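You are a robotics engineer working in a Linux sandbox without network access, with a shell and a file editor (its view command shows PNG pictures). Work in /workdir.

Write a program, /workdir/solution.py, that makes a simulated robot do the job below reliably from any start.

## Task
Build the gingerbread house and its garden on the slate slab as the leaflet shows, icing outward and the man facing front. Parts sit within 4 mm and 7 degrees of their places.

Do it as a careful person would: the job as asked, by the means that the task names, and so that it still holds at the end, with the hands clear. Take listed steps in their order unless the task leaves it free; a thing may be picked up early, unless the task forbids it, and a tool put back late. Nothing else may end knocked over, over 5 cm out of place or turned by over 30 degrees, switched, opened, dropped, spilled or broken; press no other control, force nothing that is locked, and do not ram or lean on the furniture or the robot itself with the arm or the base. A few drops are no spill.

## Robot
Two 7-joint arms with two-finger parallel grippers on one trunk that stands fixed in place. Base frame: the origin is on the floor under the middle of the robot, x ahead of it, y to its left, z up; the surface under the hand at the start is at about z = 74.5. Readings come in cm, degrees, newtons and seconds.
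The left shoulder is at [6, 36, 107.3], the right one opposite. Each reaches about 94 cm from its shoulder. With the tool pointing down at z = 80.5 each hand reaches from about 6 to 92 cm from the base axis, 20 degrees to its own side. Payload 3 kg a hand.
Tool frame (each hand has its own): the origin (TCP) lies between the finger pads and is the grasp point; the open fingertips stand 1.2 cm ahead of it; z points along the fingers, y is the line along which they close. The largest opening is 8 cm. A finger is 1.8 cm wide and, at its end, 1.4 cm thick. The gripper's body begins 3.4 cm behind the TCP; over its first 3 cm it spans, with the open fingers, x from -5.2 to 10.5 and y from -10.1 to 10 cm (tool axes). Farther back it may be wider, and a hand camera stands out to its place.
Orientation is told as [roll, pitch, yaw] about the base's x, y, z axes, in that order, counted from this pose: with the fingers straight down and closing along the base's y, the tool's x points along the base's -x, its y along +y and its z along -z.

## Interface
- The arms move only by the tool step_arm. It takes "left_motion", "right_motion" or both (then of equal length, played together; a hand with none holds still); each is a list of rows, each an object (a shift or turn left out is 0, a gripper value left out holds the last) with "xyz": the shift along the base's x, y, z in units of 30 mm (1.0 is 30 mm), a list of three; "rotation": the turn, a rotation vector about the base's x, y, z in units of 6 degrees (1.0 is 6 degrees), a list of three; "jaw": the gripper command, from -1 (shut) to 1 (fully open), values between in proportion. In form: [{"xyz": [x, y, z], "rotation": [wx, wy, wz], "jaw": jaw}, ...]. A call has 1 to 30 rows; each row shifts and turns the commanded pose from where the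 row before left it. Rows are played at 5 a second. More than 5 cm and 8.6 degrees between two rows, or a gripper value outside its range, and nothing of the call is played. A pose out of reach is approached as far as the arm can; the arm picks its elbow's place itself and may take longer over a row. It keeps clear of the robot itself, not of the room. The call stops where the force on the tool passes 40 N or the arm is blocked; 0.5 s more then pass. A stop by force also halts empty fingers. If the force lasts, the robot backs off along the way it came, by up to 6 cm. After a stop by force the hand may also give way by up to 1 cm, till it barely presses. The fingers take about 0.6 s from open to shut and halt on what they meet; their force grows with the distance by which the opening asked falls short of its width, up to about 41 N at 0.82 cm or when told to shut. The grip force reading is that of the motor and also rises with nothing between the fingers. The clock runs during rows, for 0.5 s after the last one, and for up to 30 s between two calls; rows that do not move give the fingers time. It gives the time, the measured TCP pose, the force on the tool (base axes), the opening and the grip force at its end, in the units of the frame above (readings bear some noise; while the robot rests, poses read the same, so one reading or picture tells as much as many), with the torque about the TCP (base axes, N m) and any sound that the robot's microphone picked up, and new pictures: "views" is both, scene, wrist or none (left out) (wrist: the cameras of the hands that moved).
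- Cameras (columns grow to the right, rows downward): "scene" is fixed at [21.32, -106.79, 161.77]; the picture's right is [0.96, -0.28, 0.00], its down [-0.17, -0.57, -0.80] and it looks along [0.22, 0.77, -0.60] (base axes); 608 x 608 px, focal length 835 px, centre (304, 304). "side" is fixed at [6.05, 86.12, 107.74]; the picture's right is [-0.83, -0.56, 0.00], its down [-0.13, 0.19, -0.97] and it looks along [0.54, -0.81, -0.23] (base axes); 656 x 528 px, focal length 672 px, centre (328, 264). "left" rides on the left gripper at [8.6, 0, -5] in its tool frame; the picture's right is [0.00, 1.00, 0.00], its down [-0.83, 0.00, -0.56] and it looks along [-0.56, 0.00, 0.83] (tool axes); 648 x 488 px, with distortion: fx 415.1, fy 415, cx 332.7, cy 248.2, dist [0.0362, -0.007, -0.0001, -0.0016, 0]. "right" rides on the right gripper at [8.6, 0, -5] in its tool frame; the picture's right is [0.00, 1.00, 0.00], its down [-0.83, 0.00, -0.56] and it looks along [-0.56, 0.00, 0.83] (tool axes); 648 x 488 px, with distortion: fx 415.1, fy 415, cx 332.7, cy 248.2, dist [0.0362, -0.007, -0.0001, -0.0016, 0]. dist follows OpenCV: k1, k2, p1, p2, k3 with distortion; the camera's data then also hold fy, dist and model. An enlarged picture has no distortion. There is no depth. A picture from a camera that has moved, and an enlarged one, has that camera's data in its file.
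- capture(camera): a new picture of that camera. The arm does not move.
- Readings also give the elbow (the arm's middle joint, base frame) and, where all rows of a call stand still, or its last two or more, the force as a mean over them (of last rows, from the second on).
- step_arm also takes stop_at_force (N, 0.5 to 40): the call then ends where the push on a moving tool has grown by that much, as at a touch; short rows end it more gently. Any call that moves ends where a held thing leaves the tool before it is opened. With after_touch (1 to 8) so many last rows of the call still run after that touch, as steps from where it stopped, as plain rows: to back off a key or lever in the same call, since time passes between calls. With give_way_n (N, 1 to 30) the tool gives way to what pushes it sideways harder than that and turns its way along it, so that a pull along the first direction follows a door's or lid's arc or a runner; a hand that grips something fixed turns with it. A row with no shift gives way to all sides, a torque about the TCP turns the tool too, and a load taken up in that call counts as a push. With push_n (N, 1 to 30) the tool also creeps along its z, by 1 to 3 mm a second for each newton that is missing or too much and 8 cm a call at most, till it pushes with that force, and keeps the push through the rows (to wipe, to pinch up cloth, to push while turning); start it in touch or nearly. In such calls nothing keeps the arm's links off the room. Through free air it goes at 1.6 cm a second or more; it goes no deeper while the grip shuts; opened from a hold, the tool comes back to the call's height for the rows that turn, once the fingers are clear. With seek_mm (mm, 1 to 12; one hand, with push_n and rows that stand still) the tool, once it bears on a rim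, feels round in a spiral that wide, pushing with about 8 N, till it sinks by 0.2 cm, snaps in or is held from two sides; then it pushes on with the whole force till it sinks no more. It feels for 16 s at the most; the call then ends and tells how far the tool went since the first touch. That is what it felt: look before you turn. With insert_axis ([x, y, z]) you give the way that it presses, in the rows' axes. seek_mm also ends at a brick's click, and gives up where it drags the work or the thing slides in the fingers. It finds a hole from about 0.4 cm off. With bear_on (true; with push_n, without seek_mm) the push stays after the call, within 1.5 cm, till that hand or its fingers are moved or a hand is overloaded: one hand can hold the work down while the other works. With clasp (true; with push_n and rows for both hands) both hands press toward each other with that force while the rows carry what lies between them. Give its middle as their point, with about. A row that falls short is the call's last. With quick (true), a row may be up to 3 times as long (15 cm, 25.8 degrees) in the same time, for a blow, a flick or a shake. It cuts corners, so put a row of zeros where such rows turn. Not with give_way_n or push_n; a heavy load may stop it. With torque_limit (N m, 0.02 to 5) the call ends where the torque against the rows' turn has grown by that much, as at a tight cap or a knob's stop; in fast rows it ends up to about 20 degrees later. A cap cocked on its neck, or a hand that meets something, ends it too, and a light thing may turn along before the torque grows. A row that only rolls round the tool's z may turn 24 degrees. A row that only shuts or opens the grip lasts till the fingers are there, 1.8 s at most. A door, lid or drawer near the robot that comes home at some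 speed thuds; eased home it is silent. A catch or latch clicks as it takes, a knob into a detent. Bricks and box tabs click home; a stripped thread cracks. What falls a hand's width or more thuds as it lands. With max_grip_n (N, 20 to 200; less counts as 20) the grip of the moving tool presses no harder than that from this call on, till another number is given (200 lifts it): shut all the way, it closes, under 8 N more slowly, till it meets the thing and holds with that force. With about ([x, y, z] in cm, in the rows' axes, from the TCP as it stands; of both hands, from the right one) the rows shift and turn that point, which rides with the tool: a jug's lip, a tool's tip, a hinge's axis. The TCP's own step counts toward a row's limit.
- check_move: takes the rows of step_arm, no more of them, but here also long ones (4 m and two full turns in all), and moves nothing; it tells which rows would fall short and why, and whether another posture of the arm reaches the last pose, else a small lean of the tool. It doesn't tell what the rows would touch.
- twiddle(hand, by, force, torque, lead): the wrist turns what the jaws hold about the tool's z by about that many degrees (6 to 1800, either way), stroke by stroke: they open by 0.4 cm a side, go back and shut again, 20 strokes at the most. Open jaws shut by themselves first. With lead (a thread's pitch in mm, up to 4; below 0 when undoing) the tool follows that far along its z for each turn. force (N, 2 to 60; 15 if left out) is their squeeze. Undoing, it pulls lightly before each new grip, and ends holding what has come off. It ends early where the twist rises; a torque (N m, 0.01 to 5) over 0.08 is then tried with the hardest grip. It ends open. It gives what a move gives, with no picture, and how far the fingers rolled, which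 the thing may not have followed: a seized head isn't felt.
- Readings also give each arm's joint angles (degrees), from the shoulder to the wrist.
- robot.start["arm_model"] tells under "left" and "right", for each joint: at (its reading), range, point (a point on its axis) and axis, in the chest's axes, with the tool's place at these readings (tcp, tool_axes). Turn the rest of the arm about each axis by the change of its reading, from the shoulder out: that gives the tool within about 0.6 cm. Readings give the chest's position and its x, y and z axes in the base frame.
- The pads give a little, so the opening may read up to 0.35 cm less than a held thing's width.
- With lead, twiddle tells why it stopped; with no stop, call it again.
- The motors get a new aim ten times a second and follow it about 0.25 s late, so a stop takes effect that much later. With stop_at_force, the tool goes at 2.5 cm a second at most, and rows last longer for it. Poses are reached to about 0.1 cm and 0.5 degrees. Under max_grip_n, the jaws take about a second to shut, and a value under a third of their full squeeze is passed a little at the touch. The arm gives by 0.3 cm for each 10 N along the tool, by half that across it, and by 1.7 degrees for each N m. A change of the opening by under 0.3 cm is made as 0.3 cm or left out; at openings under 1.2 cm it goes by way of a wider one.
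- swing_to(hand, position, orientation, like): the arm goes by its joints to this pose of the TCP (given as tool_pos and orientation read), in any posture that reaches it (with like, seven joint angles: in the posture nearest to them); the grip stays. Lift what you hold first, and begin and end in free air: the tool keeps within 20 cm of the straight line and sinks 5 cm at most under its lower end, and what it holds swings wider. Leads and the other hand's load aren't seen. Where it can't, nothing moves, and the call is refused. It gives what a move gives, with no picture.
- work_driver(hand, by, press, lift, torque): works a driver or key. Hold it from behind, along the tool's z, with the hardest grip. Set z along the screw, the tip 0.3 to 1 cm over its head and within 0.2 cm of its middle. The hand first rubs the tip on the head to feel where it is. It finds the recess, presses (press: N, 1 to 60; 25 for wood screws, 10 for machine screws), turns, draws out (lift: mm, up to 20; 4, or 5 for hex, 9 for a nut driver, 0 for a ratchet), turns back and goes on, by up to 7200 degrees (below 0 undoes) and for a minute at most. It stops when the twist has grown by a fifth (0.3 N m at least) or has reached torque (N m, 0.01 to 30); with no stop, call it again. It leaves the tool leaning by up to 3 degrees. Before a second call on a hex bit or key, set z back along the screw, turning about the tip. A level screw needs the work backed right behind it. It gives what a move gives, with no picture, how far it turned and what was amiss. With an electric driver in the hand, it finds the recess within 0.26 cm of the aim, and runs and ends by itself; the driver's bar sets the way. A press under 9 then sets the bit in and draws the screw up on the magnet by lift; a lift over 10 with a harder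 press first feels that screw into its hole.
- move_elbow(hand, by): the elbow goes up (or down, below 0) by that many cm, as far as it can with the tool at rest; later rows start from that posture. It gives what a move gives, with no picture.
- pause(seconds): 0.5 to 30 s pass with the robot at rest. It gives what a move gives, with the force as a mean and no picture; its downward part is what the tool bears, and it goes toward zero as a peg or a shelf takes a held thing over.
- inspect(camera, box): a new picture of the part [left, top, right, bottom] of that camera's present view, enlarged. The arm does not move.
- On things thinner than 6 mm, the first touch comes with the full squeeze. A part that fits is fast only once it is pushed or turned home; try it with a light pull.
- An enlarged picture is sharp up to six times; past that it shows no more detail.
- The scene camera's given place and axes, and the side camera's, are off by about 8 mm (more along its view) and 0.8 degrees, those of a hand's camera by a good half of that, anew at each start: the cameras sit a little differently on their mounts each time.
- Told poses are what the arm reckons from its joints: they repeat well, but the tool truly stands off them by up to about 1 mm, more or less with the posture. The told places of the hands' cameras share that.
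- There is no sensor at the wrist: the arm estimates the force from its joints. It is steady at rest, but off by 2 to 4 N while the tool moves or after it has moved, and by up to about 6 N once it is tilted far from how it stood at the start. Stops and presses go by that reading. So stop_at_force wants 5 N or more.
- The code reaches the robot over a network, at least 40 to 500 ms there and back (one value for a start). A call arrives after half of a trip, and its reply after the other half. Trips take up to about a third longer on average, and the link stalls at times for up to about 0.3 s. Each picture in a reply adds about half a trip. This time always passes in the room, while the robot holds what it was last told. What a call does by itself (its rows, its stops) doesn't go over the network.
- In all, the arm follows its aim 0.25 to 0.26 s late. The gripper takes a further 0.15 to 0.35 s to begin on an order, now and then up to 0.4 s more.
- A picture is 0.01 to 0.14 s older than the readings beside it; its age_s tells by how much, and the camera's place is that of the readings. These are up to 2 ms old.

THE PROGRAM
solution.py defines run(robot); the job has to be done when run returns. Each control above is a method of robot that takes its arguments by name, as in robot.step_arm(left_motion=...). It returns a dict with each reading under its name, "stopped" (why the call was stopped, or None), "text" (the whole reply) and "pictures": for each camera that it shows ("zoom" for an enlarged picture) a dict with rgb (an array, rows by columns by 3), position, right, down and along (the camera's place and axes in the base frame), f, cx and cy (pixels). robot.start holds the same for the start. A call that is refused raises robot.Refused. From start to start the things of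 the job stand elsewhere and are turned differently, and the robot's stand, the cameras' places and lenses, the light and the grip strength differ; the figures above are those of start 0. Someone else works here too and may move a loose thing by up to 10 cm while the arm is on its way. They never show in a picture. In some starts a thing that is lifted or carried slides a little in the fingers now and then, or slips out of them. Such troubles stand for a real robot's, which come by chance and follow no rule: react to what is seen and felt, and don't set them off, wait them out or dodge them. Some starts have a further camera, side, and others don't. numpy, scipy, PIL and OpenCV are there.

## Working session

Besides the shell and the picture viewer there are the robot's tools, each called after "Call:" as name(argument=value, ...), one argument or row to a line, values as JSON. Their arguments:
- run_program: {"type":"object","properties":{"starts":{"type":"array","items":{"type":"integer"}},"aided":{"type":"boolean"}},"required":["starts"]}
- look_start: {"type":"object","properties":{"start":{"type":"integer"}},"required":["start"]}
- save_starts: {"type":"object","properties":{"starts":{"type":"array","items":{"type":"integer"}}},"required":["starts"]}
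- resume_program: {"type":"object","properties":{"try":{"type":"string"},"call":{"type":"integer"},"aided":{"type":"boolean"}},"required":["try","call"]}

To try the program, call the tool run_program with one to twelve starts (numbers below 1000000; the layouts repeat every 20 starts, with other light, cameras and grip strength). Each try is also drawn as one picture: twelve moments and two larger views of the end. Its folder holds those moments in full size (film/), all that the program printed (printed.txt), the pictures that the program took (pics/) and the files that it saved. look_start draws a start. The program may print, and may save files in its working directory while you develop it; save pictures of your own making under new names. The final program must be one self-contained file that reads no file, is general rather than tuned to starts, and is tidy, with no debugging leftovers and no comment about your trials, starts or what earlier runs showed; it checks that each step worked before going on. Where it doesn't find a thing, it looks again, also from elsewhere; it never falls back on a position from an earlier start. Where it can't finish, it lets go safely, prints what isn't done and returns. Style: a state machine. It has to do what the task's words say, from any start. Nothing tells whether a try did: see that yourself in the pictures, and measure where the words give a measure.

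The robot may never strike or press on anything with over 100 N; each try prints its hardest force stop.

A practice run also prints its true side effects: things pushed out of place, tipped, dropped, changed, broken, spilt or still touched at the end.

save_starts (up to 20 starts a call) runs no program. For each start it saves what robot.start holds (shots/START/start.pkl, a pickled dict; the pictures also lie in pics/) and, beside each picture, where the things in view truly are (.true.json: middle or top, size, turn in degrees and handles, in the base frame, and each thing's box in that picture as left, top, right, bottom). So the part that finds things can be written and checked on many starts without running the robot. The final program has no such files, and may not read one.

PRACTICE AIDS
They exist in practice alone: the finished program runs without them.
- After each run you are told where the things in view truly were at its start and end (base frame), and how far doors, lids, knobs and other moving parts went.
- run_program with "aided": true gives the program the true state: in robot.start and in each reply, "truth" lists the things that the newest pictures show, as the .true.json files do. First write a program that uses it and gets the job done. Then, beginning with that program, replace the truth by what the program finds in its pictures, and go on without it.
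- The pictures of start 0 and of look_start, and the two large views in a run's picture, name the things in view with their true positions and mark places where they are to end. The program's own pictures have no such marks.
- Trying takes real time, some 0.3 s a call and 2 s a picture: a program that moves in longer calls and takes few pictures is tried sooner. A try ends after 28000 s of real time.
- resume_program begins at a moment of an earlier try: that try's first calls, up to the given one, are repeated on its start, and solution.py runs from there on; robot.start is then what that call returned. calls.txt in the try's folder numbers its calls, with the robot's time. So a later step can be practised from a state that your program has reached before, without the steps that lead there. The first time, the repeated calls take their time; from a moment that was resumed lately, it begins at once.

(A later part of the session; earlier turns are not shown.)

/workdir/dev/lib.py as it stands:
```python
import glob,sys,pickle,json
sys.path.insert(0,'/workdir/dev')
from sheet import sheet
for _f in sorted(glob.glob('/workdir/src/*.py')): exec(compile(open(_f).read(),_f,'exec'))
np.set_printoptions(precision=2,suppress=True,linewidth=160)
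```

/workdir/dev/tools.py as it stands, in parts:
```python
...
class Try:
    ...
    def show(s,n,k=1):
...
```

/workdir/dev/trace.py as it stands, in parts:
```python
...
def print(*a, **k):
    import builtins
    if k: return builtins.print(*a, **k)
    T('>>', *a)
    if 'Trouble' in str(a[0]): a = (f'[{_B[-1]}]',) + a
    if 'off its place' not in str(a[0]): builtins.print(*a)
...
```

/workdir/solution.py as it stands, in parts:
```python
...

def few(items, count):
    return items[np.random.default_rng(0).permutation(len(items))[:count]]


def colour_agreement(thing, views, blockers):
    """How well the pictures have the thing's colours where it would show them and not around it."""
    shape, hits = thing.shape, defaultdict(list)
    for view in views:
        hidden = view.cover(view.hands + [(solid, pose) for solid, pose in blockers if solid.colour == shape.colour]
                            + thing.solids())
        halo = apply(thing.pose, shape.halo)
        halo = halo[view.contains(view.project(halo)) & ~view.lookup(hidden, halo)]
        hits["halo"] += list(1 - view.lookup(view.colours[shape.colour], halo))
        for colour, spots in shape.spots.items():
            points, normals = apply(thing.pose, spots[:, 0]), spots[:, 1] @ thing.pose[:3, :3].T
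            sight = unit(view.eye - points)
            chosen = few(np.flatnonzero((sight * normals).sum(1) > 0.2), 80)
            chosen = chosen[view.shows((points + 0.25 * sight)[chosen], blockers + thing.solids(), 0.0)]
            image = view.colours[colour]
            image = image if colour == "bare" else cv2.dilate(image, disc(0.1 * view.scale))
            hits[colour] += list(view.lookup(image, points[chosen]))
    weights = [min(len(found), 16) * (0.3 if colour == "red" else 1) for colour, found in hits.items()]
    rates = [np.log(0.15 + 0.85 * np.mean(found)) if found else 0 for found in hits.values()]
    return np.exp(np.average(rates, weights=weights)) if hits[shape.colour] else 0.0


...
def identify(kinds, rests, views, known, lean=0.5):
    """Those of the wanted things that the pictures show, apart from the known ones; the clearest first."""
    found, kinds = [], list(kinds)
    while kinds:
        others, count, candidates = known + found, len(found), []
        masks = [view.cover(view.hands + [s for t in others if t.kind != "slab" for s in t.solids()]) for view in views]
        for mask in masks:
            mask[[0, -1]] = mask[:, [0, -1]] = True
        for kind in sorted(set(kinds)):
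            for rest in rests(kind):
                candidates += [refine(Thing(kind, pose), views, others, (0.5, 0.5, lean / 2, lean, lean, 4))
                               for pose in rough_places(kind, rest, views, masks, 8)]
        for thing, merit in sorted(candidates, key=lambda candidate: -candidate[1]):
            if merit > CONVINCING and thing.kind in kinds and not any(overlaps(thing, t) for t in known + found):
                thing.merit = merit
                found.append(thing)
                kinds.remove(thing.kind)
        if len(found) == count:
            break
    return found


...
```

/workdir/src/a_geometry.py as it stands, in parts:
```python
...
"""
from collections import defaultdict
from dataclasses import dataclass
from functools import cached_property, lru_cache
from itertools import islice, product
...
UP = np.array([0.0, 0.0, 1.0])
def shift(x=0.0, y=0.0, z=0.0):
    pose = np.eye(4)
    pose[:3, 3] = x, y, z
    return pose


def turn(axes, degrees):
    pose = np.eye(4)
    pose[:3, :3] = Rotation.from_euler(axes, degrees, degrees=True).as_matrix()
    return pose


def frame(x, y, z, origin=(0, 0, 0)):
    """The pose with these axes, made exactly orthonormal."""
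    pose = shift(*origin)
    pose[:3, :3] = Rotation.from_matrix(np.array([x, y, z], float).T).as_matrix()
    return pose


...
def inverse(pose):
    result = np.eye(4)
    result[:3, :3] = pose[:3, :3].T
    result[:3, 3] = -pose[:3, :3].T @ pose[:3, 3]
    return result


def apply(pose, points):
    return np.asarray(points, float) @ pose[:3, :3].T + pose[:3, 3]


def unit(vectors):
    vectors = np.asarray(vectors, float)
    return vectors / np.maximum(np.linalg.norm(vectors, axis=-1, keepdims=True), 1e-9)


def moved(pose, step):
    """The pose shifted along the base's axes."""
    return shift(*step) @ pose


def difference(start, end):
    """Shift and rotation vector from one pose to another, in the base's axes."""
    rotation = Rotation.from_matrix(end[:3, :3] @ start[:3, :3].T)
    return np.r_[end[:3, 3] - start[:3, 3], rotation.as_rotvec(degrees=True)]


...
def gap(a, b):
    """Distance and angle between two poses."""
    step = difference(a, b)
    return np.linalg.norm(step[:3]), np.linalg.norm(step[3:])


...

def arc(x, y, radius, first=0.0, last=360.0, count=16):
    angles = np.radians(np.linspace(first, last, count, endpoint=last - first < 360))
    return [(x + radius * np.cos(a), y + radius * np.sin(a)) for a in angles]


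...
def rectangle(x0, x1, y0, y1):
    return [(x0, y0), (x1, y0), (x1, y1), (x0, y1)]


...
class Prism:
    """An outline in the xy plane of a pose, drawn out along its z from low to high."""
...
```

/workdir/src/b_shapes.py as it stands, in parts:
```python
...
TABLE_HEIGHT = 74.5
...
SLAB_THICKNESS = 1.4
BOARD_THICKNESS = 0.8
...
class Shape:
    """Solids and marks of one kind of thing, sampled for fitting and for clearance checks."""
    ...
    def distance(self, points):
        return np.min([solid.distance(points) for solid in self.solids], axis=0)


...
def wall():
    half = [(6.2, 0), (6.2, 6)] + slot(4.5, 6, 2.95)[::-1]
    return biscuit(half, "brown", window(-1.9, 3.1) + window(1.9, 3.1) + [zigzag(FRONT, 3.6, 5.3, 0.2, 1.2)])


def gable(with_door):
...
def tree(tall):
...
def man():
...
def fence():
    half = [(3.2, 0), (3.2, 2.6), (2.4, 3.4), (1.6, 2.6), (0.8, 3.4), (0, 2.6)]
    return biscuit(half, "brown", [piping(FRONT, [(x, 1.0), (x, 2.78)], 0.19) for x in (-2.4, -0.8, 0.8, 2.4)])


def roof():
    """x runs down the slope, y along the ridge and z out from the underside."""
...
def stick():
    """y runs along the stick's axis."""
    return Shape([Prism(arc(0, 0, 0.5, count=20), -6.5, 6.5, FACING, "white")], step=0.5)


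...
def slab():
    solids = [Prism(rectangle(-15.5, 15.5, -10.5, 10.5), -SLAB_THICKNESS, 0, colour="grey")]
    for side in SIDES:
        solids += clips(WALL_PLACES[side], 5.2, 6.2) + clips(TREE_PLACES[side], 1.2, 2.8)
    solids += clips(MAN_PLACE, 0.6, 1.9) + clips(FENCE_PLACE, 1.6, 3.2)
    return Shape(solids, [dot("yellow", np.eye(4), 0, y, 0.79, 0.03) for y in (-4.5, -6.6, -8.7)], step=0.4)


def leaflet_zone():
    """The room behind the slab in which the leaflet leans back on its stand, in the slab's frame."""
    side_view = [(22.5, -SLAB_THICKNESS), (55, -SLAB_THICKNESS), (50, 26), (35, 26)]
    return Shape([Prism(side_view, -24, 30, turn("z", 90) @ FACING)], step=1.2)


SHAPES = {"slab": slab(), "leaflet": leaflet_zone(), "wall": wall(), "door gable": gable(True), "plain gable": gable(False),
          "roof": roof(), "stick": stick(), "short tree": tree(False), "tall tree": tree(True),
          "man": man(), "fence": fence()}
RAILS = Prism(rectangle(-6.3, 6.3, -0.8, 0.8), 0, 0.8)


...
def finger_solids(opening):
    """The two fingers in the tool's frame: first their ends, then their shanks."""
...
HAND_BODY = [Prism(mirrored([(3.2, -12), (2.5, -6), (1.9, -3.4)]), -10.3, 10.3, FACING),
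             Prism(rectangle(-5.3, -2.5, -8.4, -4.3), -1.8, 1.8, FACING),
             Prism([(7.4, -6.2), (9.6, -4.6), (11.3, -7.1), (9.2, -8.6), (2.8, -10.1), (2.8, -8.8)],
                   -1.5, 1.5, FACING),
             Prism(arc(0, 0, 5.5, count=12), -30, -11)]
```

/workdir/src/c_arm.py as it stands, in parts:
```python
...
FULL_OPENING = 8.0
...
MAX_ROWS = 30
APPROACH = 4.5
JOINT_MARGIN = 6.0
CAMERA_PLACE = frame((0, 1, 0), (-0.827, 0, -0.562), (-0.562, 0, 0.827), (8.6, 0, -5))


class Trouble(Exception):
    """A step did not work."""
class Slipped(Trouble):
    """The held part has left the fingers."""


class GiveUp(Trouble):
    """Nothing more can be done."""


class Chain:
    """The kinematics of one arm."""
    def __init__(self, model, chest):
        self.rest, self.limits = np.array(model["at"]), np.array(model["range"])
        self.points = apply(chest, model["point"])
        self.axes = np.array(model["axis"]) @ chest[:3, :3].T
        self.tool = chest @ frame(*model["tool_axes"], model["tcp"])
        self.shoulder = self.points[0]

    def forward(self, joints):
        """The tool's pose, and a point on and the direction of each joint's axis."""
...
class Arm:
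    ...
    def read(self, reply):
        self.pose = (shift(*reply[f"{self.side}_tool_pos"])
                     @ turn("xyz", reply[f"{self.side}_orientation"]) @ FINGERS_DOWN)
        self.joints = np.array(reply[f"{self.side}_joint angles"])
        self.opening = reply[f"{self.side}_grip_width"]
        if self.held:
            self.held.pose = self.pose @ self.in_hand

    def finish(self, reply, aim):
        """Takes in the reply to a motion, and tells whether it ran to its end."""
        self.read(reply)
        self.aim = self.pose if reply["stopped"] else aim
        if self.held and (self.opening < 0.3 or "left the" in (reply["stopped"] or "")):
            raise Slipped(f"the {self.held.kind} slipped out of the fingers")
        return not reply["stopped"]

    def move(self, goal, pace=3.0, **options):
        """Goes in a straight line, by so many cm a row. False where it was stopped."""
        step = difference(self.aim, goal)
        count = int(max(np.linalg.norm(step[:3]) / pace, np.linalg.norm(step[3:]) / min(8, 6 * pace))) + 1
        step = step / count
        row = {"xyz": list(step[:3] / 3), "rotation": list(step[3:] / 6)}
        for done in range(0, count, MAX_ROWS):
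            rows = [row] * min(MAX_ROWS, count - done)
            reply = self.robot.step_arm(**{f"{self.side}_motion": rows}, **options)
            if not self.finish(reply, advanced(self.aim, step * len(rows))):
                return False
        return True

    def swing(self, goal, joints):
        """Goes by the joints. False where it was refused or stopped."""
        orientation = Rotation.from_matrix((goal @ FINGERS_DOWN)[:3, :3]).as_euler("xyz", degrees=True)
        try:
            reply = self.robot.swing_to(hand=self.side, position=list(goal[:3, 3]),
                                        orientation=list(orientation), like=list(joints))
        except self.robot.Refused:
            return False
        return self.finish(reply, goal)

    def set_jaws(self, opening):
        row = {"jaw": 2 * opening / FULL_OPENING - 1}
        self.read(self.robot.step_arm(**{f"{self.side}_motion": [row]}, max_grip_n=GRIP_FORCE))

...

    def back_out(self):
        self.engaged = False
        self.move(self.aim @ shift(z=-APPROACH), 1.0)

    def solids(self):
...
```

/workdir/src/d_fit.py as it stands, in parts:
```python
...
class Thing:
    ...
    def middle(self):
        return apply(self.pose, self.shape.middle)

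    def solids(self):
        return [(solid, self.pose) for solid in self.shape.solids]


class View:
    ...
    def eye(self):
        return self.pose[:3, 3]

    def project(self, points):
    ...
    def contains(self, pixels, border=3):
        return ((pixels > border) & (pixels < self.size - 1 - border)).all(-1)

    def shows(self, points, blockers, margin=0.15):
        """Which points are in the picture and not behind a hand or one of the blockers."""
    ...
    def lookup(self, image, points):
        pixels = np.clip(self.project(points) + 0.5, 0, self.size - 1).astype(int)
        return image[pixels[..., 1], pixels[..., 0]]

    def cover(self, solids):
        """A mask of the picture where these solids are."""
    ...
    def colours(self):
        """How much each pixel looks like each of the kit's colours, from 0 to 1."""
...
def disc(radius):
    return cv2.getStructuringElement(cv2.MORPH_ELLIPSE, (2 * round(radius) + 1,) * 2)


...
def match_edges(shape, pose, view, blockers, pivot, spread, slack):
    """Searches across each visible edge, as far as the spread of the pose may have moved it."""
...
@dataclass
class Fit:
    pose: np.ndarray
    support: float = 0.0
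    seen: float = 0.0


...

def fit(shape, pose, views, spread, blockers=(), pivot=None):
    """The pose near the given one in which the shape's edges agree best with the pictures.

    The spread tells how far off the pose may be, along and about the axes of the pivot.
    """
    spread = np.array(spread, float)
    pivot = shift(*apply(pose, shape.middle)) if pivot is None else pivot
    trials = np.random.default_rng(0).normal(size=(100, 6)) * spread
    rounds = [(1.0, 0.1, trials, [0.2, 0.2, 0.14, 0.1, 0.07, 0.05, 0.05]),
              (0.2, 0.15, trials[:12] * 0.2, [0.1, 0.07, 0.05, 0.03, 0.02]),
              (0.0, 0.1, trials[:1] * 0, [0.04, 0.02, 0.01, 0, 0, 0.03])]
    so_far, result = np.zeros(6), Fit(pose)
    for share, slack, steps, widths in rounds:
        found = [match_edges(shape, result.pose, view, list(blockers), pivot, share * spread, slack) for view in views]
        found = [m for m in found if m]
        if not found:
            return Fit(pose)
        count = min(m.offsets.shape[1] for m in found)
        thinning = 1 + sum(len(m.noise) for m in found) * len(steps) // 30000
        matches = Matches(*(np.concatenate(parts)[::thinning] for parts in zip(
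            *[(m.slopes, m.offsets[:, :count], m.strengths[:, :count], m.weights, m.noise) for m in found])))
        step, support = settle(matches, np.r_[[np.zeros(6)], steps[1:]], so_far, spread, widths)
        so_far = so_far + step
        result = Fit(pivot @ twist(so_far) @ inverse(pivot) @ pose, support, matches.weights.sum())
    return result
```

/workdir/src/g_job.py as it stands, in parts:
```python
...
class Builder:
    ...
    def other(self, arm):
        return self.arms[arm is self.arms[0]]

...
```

View /tmp/s.png

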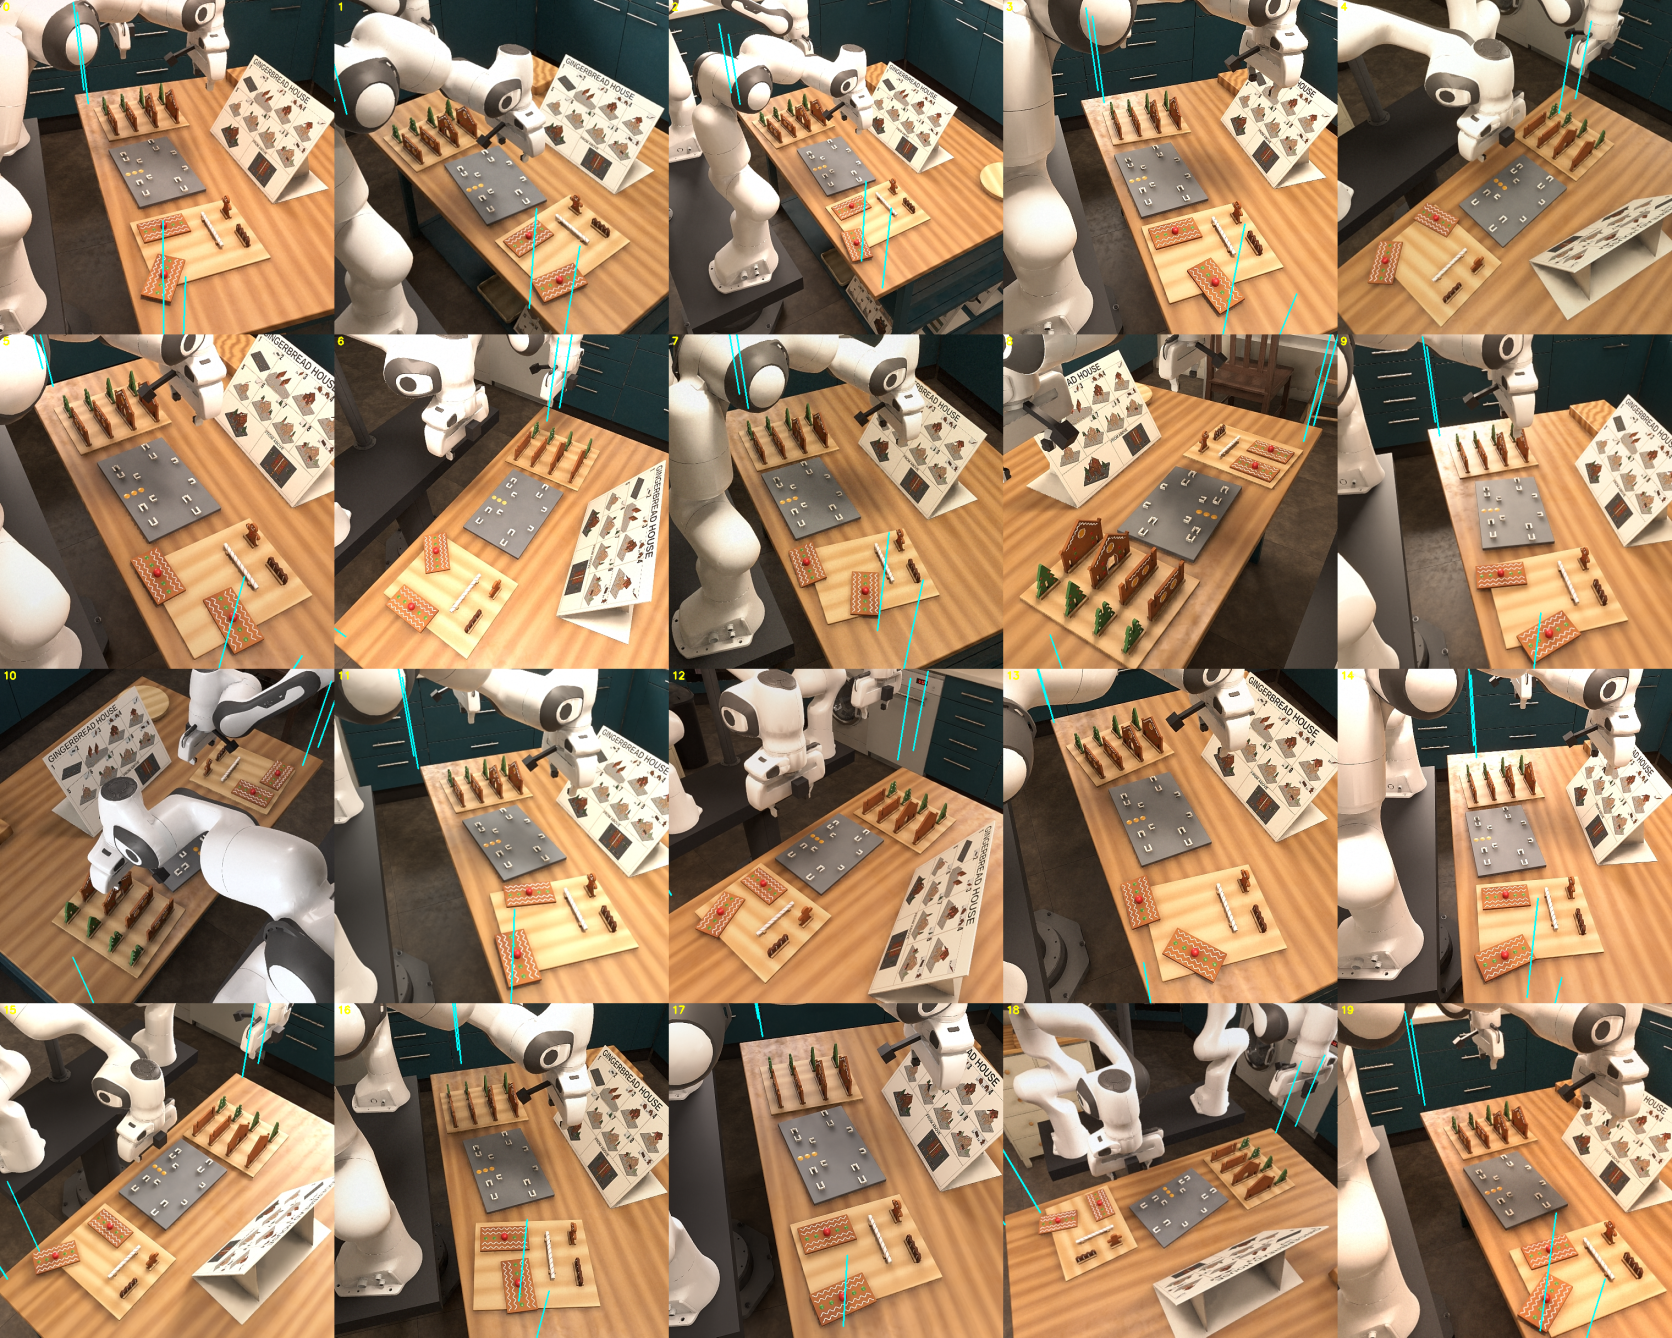

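```bash
cd /workdir && cp -r src /tmp/src_v1 && python3 - <<'E'
def edit(p,*pairs):
    s=open(p).read()
    for a,b in pairs:
        assert s.count(a)==1,(p,a)
        s=s.replace(a,b)
    open(p,'w').write(s)
edit('src/a_geometry.py',("from collections import defaultdict","from collections import Counter, defaultdict"),
 ("from dataclasses import dataclass\n","from dataclasses import dataclass, field\n"),
 ('''def arc(''','''def few(items, count):
    return items[np.random.default_rng(0).permutation(len(items))[:count]]


def arc('''))
edit('src/b_shapes.py',
 ('''SHAPES = {"slab": slab(), "leaflet": leaflet_zone(), "wall": wall(), "door gable": gable(True), "plain gable": gable(False),
          "roof": roof(), "stick": stick(), "short tree": tree(False), "tall tree": tree(True),
          "man": man(), "fence": fence()}
RAILS = Prism(rectangle(-6.3, 6.3, -0.8, 0.8), 0, 0.8)
''','''def rails(plate):
    """The two bars between which a flat part stands on its board."""
    half = min(plate.box[1, 0], 6.2)
    return Shape([Prism(rectangle(-half, half, y, y + 0.4), 0, 0.8) for y in (-0.8, 0.4)], step=0.5)


PLATES = {"wall": wall(), "door gable": gable(True), "plain gable": gable(False), "short tree": tree(False),
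          "tall tree": tree(True), "man": man(), "fence": fence()}
SHAPES = {"slab": slab(), "leaflet": leaflet_zone(), "roof": roof(), "stick": stick(), **PLATES,
          **{f"{kind} rails": rails(plate) for kind, plate in PLATES.items()}}
'''),
 ('''             Prism(arc(0, 0, 5.5, count=12), -30, -11)]''','''             Prism(arc(0, 0, 5.5, count=12), -30, -11)]


@lru_cache(maxsize=None)
def hand_skin(opening):
    return np.r_[Shape(HAND_BODY, step=0.8).skin, Shape(finger_solids(opening)).skin]'''))
edit('src/c_arm.py',
 ('''class GiveUp(Trouble):
    """Nothing more can be done."""


''',''),
 ('''    """The held part has left the fingers."""
''','''    """The held part has left the fingers."""

    def __init__(self, part):
        super().__init__(f"the {part.kind} slipped out of the fingers")
        self.part = part
'''),
 ('''        self.shoulder = self.points[0]
''','''        self.shoulder = self.points[0]
        self.outward = np.sign(self.shoulder[1])
'''),
 ('''        self.aim = self.pose if reply["stopped"] else aim
        if self.held and (self.opening < 0.3 or "left the" in (reply["stopped"] or "")):
            raise Slipped(f"the {self.held.kind} slipped out of the fingers")
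        return not reply["stopped"]
''','''        arrived = not reply["stopped"] and gap(self.pose, aim)[0] < 0.6
        self.aim = aim if arrived else self.pose
        if self.held and (self.opening < 0.3 or "left the tool" in (reply["stopped"] or "")):
            part, self.held = self.held, None
            raise Slipped(part)
        return arrived
'''),
 ('''        step = difference(self.aim, goal)
        count =''','''        step = difference(self.aim, goal)
        if np.abs(step).max() < 0.01:
            return True
        count ='''),
 ('''"""Goes by the joints. False where it was refused or stopped."""''','''"""Goes by the joints. False where the robot finds no way."""'''),
 ('''        return self.finish(reply, goal)
''','''        if not self.finish(reply, goal):
            raise Trouble(f"the {self.side} arm was stopped on its way")
        return True
'''),
 ('''        row = {"jaw": 2 * opening / FULL_OPENING - 1}''','''        row = {"jaw": 2 * min(opening / FULL_OPENING, 1) - 1}'''),
 ('''    def back_out(self):
        self.engaged = False
        self.move(self.aim @ shift(z=-APPROACH), 1.0)
''','''    def let_go(self):
        self.held, self.engaged = None, True
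        self.set_jaws(self.opening + RELEASE_PLAY + 0.1)

    def withdraw(self):
        """Takes the fingers out from among the things: empty ones backward, loaded ones upward."""
        self.engaged = False
        self.move(moved(self.aim, APPROACH * UP) if self.held else self.aim @ shift(z=-APPROACH), 0.5, stop_at_force=15)
'''),
 ("APPROACH = 4.5\n","APPROACH = 4.5\nGRASP_PLAY = 2.0\nRELEASE_PLAY = 1.0\n"))
edit('src/d_fit.py',
 ('''class Fit:
    pose: np.ndarray
''','''class Fit:
    change: np.ndarray
'''),
 ('''    """The pose near the given one in which the shape's edges agree best with the pictures.
''','''    """The small change of the pose after which the shape's edges agree best with the pictures.
'''),
 ("def fit(shape, pose, views, spread, blockers=(), pivot=None):","def fit(shape, pose, views, spread, blockers, pivot):"),
 ('''    pivot = shift(*apply(pose, shape.middle)) if pivot is None else pivot
''',''),
 ("np.zeros(6), Fit(pose)","np.zeros(6), Fit(np.eye(4))"),
 ('''        found = [match_edges(shape, result.pose, view, list(blockers), pivot, share * spread, slack) for view in views]
''','''        found = [match_edges(shape, result.change @ pose, view, blockers, pivot, share * spread, slack)
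                 for view in views]
'''),
 ("            return Fit(pose)\n","            return Fit(np.eye(4))\n"),
 ("inverse(pivot) @ pose, support, matches.weights.sum())","inverse(pivot), support, matches.weights.sum())"))
E
cat > src/e_find.py <<'E'


# ---------------------------------------------------------------- finding things

CONVINCING = 0.35
STICK_REST_HEIGHT = 1.3
SQUEEZE = np.diag([1, 0.973, 1, 1])  # A held part is a little narrower along the line of the grip.


@dataclass
class Sighting:
    """A thing as fitted to pictures: how well they agree, from 0 to 1, and how much of it they show."""
    thing: Thing
    agreement: float
    seen: float

    @property
    def merit(self):
        return self.agreement * min(1.0, self.seen / 25)

    @property
    def confirmed(self):
        return self.merit > CONVINCING

    @property
    def refuted(self):
        return self.seen > 15 and self.agreement < 0.8 * CONVINCING


def blockers_for(thing, others):
    """The solids of the other things that are near enough to hide the thing."""
    return [solid for other in others if other is not thing
            and np.linalg.norm(other.middle - thing.middle) < 22 + other.shape.radius for solid in other.solids()]


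def colour_agreement(thing, views, blockers):
    """How well the pictures have the thing's colours where it would show them and not around it."""
    shape, hits = thing.shape, defaultdict(list)
    for view in views:
        hidden = view.cover(view.hands + [(solid, pose) for solid, pose in blockers if solid.colour == shape.colour]
                            + thing.solids())
        halo = apply(thing.pose, shape.halo)
        halo = halo[view.contains(view.project(halo)) & ~view.lookup(hidden, halo)]
        hits["halo"] += list(1 - view.lookup(view.colours[shape.colour], halo))
        for colour, spots in shape.spots.items():
            points, normals = apply(thing.pose, spots[:, 0]), spots[:, 1] @ thing.pose[:3, :3].T
            sight = unit(view.eye - points)
            chosen = few(np.flatnonzero((sight * normals).sum(1) > 0.2), 80)
            chosen = chosen[view.shows((points + 0.25 * sight)[chosen], blockers + thing.solids(), 0.0)]
            image = view.colours[colour]
            image = image if colour == "bare" else cv2.dilate(image, disc(0.1 * view.scale))
            hits[colour] += list(view.lookup(image, points[chosen]))
    weights = [min(len(found), 16) * (0.3 if colour == "red" else 1) for colour, found in hits.items()]
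    rates = [np.log(0.15 + 0.85 * np.mean(found)) if found else 0 for found in hits.values()]
    return np.exp(np.average(rates, weights=weights)) if hits[shape.colour] else 0.0


def refine(thing, views, others, spread, hand=None):
    """Fits a thing to the pictures. For a held one, the spread is in the axes of the hand's pose."""
    blockers = blockers_for(thing, others)
    pivot, pose = (shift(*thing.middle), thing.pose) if hand is None else (hand, hand @ SQUEEZE @ inverse(hand) @ thing.pose)
    result = fit(thing.shape, pose, views, spread, blockers, pivot)
    fitted = Thing(thing.kind, result.change @ thing.pose)
    return Sighting(fitted, result.support * colour_agreement(fitted, views, blockers), result.seen)


class Evidence:
    """What the colours of some pictures say for or against a kind of thing, where no known thing is."""

    def __init__(self, kind, views, known):
        self.kind, self.shape, self.views, self.maps = kind, SHAPES[kind], views, []
        main = self.shape.colour
        for view in views:
            covered = view.cover([s for t in known if t.kind != "slab" for s in t.solids()])
            blind = view.cover(view.hands + [s for t in known if t.shape.colour == main or t.kind == "leaflet"
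                                             for s in t.solids()])
            blind[[0, -1]] = blind[:, [0, -1]] = True
            if main == "white":
                blind |= covered
            maps = {}
            for colour in self.shape.spots:
                image = cv2.dilate(view.colours[colour], disc(view.scale * (0.1 if colour in (main, "bare") else 0.3)))
                image = image - (0.9 if colour == "bare" else 0.4)
                maps[colour] = np.where(blind | (covered & (image < 0)), 0, image)
            self.maps.append(maps)

    def admits(self, points, slack):
        """Which of the points may lie on the thing."""
        votes = np.array([view.lookup(cv2.dilate(maps[self.shape.colour], disc(slack * view.scale)), points)
                          for view, maps in zip(self.views, self.maps)])
        return ((votes > 0.3).sum(0) >= (len(votes) + 2) // 3 - (len(votes) == 4)) & (votes.min(0) > -0.1)

    def scores(self, turns, middles):
        """How well the thing fits with these rotation matrices and places of its middle."""
        shape, total = self.shape, np.zeros(len(middles))
        turns = np.broadcast_to(turns, (len(middles), 3, 3)).transpose(0, 2, 1).astype(np.float32)
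        for view, maps in zip(self.views, self.maps):
            inside = view.contains(view.project(middles), -40)
            own, places = turns[inside], middles[inside, None]
            sight = own @ unit(view.eye - middles[inside])[..., None]
            total[inside] -= 1.5 * view.lookup(maps[shape.colour], (few(shape.halo, 24) - shape.middle) @ own + places).mean(1)
            for colour, spots in shape.spots.items():
                weight, spots = (3.0, few(spots, 50)) if colour == shape.colour else (2.5 / len(maps), few(spots, 16))
                facing = (spots[:, 1] @ sight)[..., 0] > 0.15
                hits = view.lookup(maps[colour], (spots[:, 0] - shape.middle) @ own + places)
                total[inside] += weight * (hits * facing).sum(1) / (facing.sum(1) + 1)
        return total

    def best(self, turns, middles, scores, count):
        """The best poses that differ from each other."""
        poses = []
        while len(poses) < count and len(scores) and scores.max() > 0.8:
            i = scores.argmax()
            poses.append(frame(*turns[i].T, middles[i]) @ shift(*-self.shape.middle))
            alike = (turns * turns[i]).sum((1, 2)) > 1 + 2 * np.cos(np.radians(25))
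            scores = np.where(alike & (np.linalg.norm(middles - middles[i], axis=1) < 1.5), 0, scores)
        return poses


def laid_out(evidence):
    """Likely poses of a thing that stands or lies as it was laid out, each with its spread."""
    kind, shape = evidence.kind, evidence.shape
    foot = SLAB_THICKNESS if kind == "slab" else BOARD_THICKNESS + STICK_REST_HEIGHT * (kind == "stick")
    pitch, step = (1.0, 6) if kind == "slab" else (0.6, 9)
    cells = np.mgrid[15:90:pitch, -75:75:pitch, 0:1].reshape(3, -1).T + (TABLE_HEIGHT + foot) * UP
    cells = cells[evidence.admits(cells + np.median(shape.spots[shape.colour][:, 0, 2]) * UP, 0.6)]
    middles = few(cells, 2500) + shape.middle[2] * UP
    turns = np.array([turn("z", angle)[:3, :3] for angle in range(0, 360, step)])
    scores = np.concatenate([evidence.scores(rotation, middles) for rotation in turns])
    poses = evidence.best(np.repeat(turns, len(middles), 0), np.tile(middles, (len(turns), 1)), scores, 8)
    lean = {"roof": 4.0, "slab": 1.0}.get(kind, 0.5)
    return [(pose, (0.5, 0.5, 0.3, lean, lean, 4)) for pose in poses]


def tumbled(evidence):
    """Likely poses of a part that may lie in any way, found by trying many and improving the best."""
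    shape, random = evidence.shape, np.random.default_rng(0)
    cells = np.mgrid[15:90:0.8, -75:75:0.8, TABLE_HEIGHT + 0.5:TABLE_HEIGHT + 15:0.8].reshape(3, -1).T
    cells = cells[evidence.admits(cells, 0.2)]
    if not len(cells):
        return []

    def rated(turns, middles):
        matrices = turns.as_matrix()
        lowest = (matrices[:, 2] @ (shape.solids[0].corners - shape.middle).T).min(1) + middles[:, 2]
        return evidence.scores(matrices, middles) - 2 * np.maximum(TABLE_HEIGHT - lowest, 0)

    count, climbers, trials = 12000, 150, 8
    half_turns = Rotation.from_rotvec(np.r_[180 * np.eye(3), np.zeros((15, 3))], degrees=True)
    flat = (Rotation.from_rotvec(random.uniform(0, 360, (count // 2, 1)) * UP, degrees=True)
            * Rotation.from_rotvec(random.choice([0, 90, 180, 270], (count // 2, 1)) * (1, 0, 0), degrees=True))
    turns = Rotation.concatenate([flat, Rotation.from_quat(random.normal(size=(count // 2, 4)))])
    middles = random.choice(cells, count) - turns.apply(0.7 * (random.choice(shape.skin, count) - shape.middle))
    scores = rated(turns, middles)
    chosen = np.argsort(-scores)[:climbers]
    for size in np.geomspace(1.0, 0.15, 20):
        parents = np.repeat(chosen, trials)
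        steps = size * random.normal(size=(len(parents), 6)) * (random.random((len(parents), 6)) < 0.6)
        flips = random.integers(len(half_turns), size=len(parents))
        steps[::trials], flips[::trials] = 0, len(half_turns) - 1
        turns = turns[parents] * Rotation.from_rotvec(20 * steps[:, 3:], degrees=True) * half_turns[flips]
        middles = middles[parents] + steps[:, :3]
        scores = rated(turns, middles)
        chosen = scores.reshape(-1, trials).argmax(1) + np.arange(0, len(scores), trials)
    poses = evidence.best(turns[chosen].as_matrix(), middles[chosen], scores[chosen], 10)
    return [(pose, (0.4, 0.4, 0.4, 5, 5, 5)) for pose in poses]


def depths(thing, other):
    """How far points of the thing's skin lie inside the other thing."""
    return -other.shape.distance(apply(inverse(other.pose) @ thing.pose, few(thing.shape.skin, 300)))


def identify(kinds, guesses, views, known):
    """Those of the wanted things that the pictures show, apart from the known ones; the clearest first."""
    found, kinds = [], list(kinds)
    while kinds and views:
        others, count = known + found, len(found)
        sightings = [refine(Thing(kind, pose), views, others, spread)
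                     for kind in sorted(set(kinds)) for pose, spread in guesses(Evidence(kind, views, others))]
        for sighting in sorted(sightings, key=lambda sighting: -sighting.merit):
            thing = sighting.thing
            if (sighting.confirmed and thing.kind in kinds
                    and all((depths(thing, other) > 0).mean() < 0.15 for other in known + found)):
                found.append(thing)
                kinds.remove(thing.kind)
        if len(found) == count:
            break
    return found
E
cat > dev/tools_patch.py <<'E'
E
rm dev/tools_patch.py
export PYTHONPATH=dev:$PYTHONPATH; cat > /tmp/a.py <<'E'
from tools import *
for run,n in (('010_start4',66),('010_start5',66),('010_start7',66),('010_start7',70)):
    R=Try(run); f,V,O=R.fit(n); t=time.time()
    E=Evidence('roof',V,O); G=tumbled(E); t1=time.time()-t
    S=[refine(Thing('roof',p),V,O,s) for p,s in G]
    print(run,f'{t1:.1f} {time.time()-t:.1f}',[round(s.merit,2) for s in S])
    b=max(S,key=lambda s:s.merit); print('  ',apply(b.thing.pose,(0,0,1.15)),round(np.degrees(np.arccos(b.thing.pose[2,2]))),[(x['centre'],x['tilt']) for x in R.log['truth'][V[0].index] if 'roof' in x['name']])
for run in ('010_start2','010_start7'):
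    R=Try(run); f,V,O=R.fit(7); t=time.time(); F=identify(f['kinds'],laid_out,V,O); print(len(F),time.time()-t,[(x.kind,x.middle.round(1).tolist(),round(np.degrees(np.arccos(min(1,x.pose[2,2]))),1)) for x in F if x.kind=='roof'])
E
python3 /tmp/a.py
```

```text
010_start4 1.2 2.6 [np.float64(0.37), np.float64(0.38), np.float64(0.2), np.float64(0.15), np.float64(0.18), np.float64(0.08), np.float64(0.11), np.float64(0.11), np.float64(0.1), np.float64(0.16)]
   [52.27 17.85 78.95] 33 [([36.8, -15.1, 76.4], 0), ([52.0, 17.9, 78.8], 33)]
010_start5 1.1 2.5 [np.float64(0.56), np.float64(0.56), np.float64(0.36), np.float64(0.18), np.float64(0.1), np.float64(0.12), np.float64(0.15), np.float64(0.1), np.float64(0.13), np.float64(0.16)]
   [48.35  4.15 78.9 ] 33 [([48.3, 4.1, 78.8], 33), ([43.2, -47.1, 76.4], 0)]
010_start7 1.1 2.2 [np.float64(0.69), np.float64(0.69), np.float64(0.69), np.float64(0.37), np.float64(0.13), np.float64(0.08), np.float64(0.14), np.float64(0.24), np.float64(0.08), np.float64(0.17)]
   [ 37.8  -44.48  76.43] 0 [([41.0, -1.2, 85.6], 40), ([37.8, -44.4, 76.4], 0)]
010_start7 0.9 2.1 [np.float64(0.58), np.float64(0.58), np.float64(0.18), np.float64(0.11), np.float64(0.09), np.float64(0.09), np.float64(0.12), np.float64(0.08), np.float64(0.16), np.float64(0.13)]
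   [ 41.79 -18.45  77.87] 0 [([41.0, -1.2, 85.6], 40), ([41.7, -18.5, 77.8], 0)]
13 15.337549924850464 [('roof', [44.8, -31.8, 76.3], np.float64(1.1)), ('roof', [37.2, -47.5, 76.3], np.float64(1.1))]
13 21.58228874206543 [('roof', [37.8, -44.7, 76.3], np.float64(0.2)), ('roof', [27.7, -29.8, 76.2], np.float64(10.9))]
```

```bash
cd /workdir && ls -la . src dev && wc -l src/*.py dev/*.py && cat build.sh
```

```text
.:
total 120
drwxr-xr-x  9 agent agent  4096 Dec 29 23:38 .
drwxr-xr-x 22 root  root   4096 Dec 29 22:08 ..
drwxr-xr-x  2 agent agent  4096 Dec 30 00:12 __pycache__
-rwxr-xr-x  1 agent agent   197 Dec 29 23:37 build.sh
drwxr-xr-x  2 agent agent  4096 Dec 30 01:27 dev
drwxr-xr-x  2 agent agent  4096 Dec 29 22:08 pics
drwxr-xr-x 18 agent agent  4096 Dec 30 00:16 runs
drwxr-xr-x 22 agent agent  4096 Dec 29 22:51 shots
-rw-r--r--  1 agent agent 74278 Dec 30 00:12 solution.py
drwxr-xr-x  2 agent agent  4096 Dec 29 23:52 src
drwxr-xr-x  3 agent agent  4096 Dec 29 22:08 start0

dev:
total 84
drwxr-xr-x 2 agent agent 4096 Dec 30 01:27 .
drwxr-xr-x 9 agent agent 4096 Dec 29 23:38 ..
-rw-r--r-- 1 agent agent 2405 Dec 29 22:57 base.py
-rw-r--r-- 1 agent agent 2431 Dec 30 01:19 bundle.py
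-rw-r--r-- 1 agent agent 2599 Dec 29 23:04 eng.py
-rw-r--r-- 1 agent agent  238 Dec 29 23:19 lib.py
-rw-r--r-- 1 agent agent  330 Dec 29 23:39 logsheet.py
-rw-r--r-- 1 agent agent  846 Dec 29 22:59 m1.py
-rw-r--r-- 1 agent agent 1508 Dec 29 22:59 m2.py
-rw-r--r-- 1 agent agent 2306 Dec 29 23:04 m3.py
-rw-r--r-- 1 agent agent  512 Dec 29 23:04 m4.py
-rw-r--r-- 1 agent agent 1581 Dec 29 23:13 m5.py
-rw-r--r-- 1 agent agent 1028 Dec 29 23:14 m6.py
-rw-r--r-- 1 agent agent  940 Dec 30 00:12 plans.py
-rw-r--r-- 1 agent agent  837 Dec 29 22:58 sheet.py
-rw-r--r-- 1 agent agent  287 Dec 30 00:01 show.py
-rw-r--r-- 1 agent agent 1955 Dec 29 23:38 survey.py
-rw-r--r-- 1 agent agent 5230 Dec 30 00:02 tools.py
-rw-r--r-- 1 agent agent 4689 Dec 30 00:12 trace.py

src:
total 92
drwxr-xr-x 2 agent agent  4096 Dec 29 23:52 .
drwxr-xr-x 9 agent agent  4096 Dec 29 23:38 ..
-rw-r--r-- 1 agent agent  7776 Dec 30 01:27 a_geometry.py
-rw-r--r-- 1 agent agent 10657 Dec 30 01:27 b_shapes.py
-rw-r--r-- 1 agent agent  7663 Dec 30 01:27 c_arm.py
-rw-r--r-- 1 agent agent 11105 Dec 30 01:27 d_fit.py
-rw-r--r-- 1 agent agent 10182 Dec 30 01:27 e_find.py
-rw-r--r-- 1 agent agent  9407 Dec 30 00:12 f_plan.py
-rw-r--r-- 1 agent agent 17208 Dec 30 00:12 g_job.py
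   204 src/a_geometry.py
   241 src/b_shapes.py
   169 src/c_arm.py
   228 src/d_fit.py
   189 src/e_find.py
   202 src/f_plan.py
   377 src/g_job.py
    47 dev/base.py
    37 dev/bundle.py
    46 dev/eng.py
     5 dev/lib.py
     6 dev/logsheet.py
    17 dev/m1.py
    26 dev/m2.py
    39 dev/m3.py
    10 dev/m4.py
    23 dev/m5.py
    19 dev/m6.py
    14 dev/plans.py
    14 dev/sheet.py
     7 dev/show.py
    39 dev/survey.py
    85 dev/tools.py
    83 dev/trace.py
  2127 total
#!/bin/sh
# build.sh [dev file ...]: concatenates the sources (and dev extras) into solution.py
cd /workdir; cat src/*.py "$@" > solution.py; python3 -m py_compile solution.py && wc -l solution.py
```

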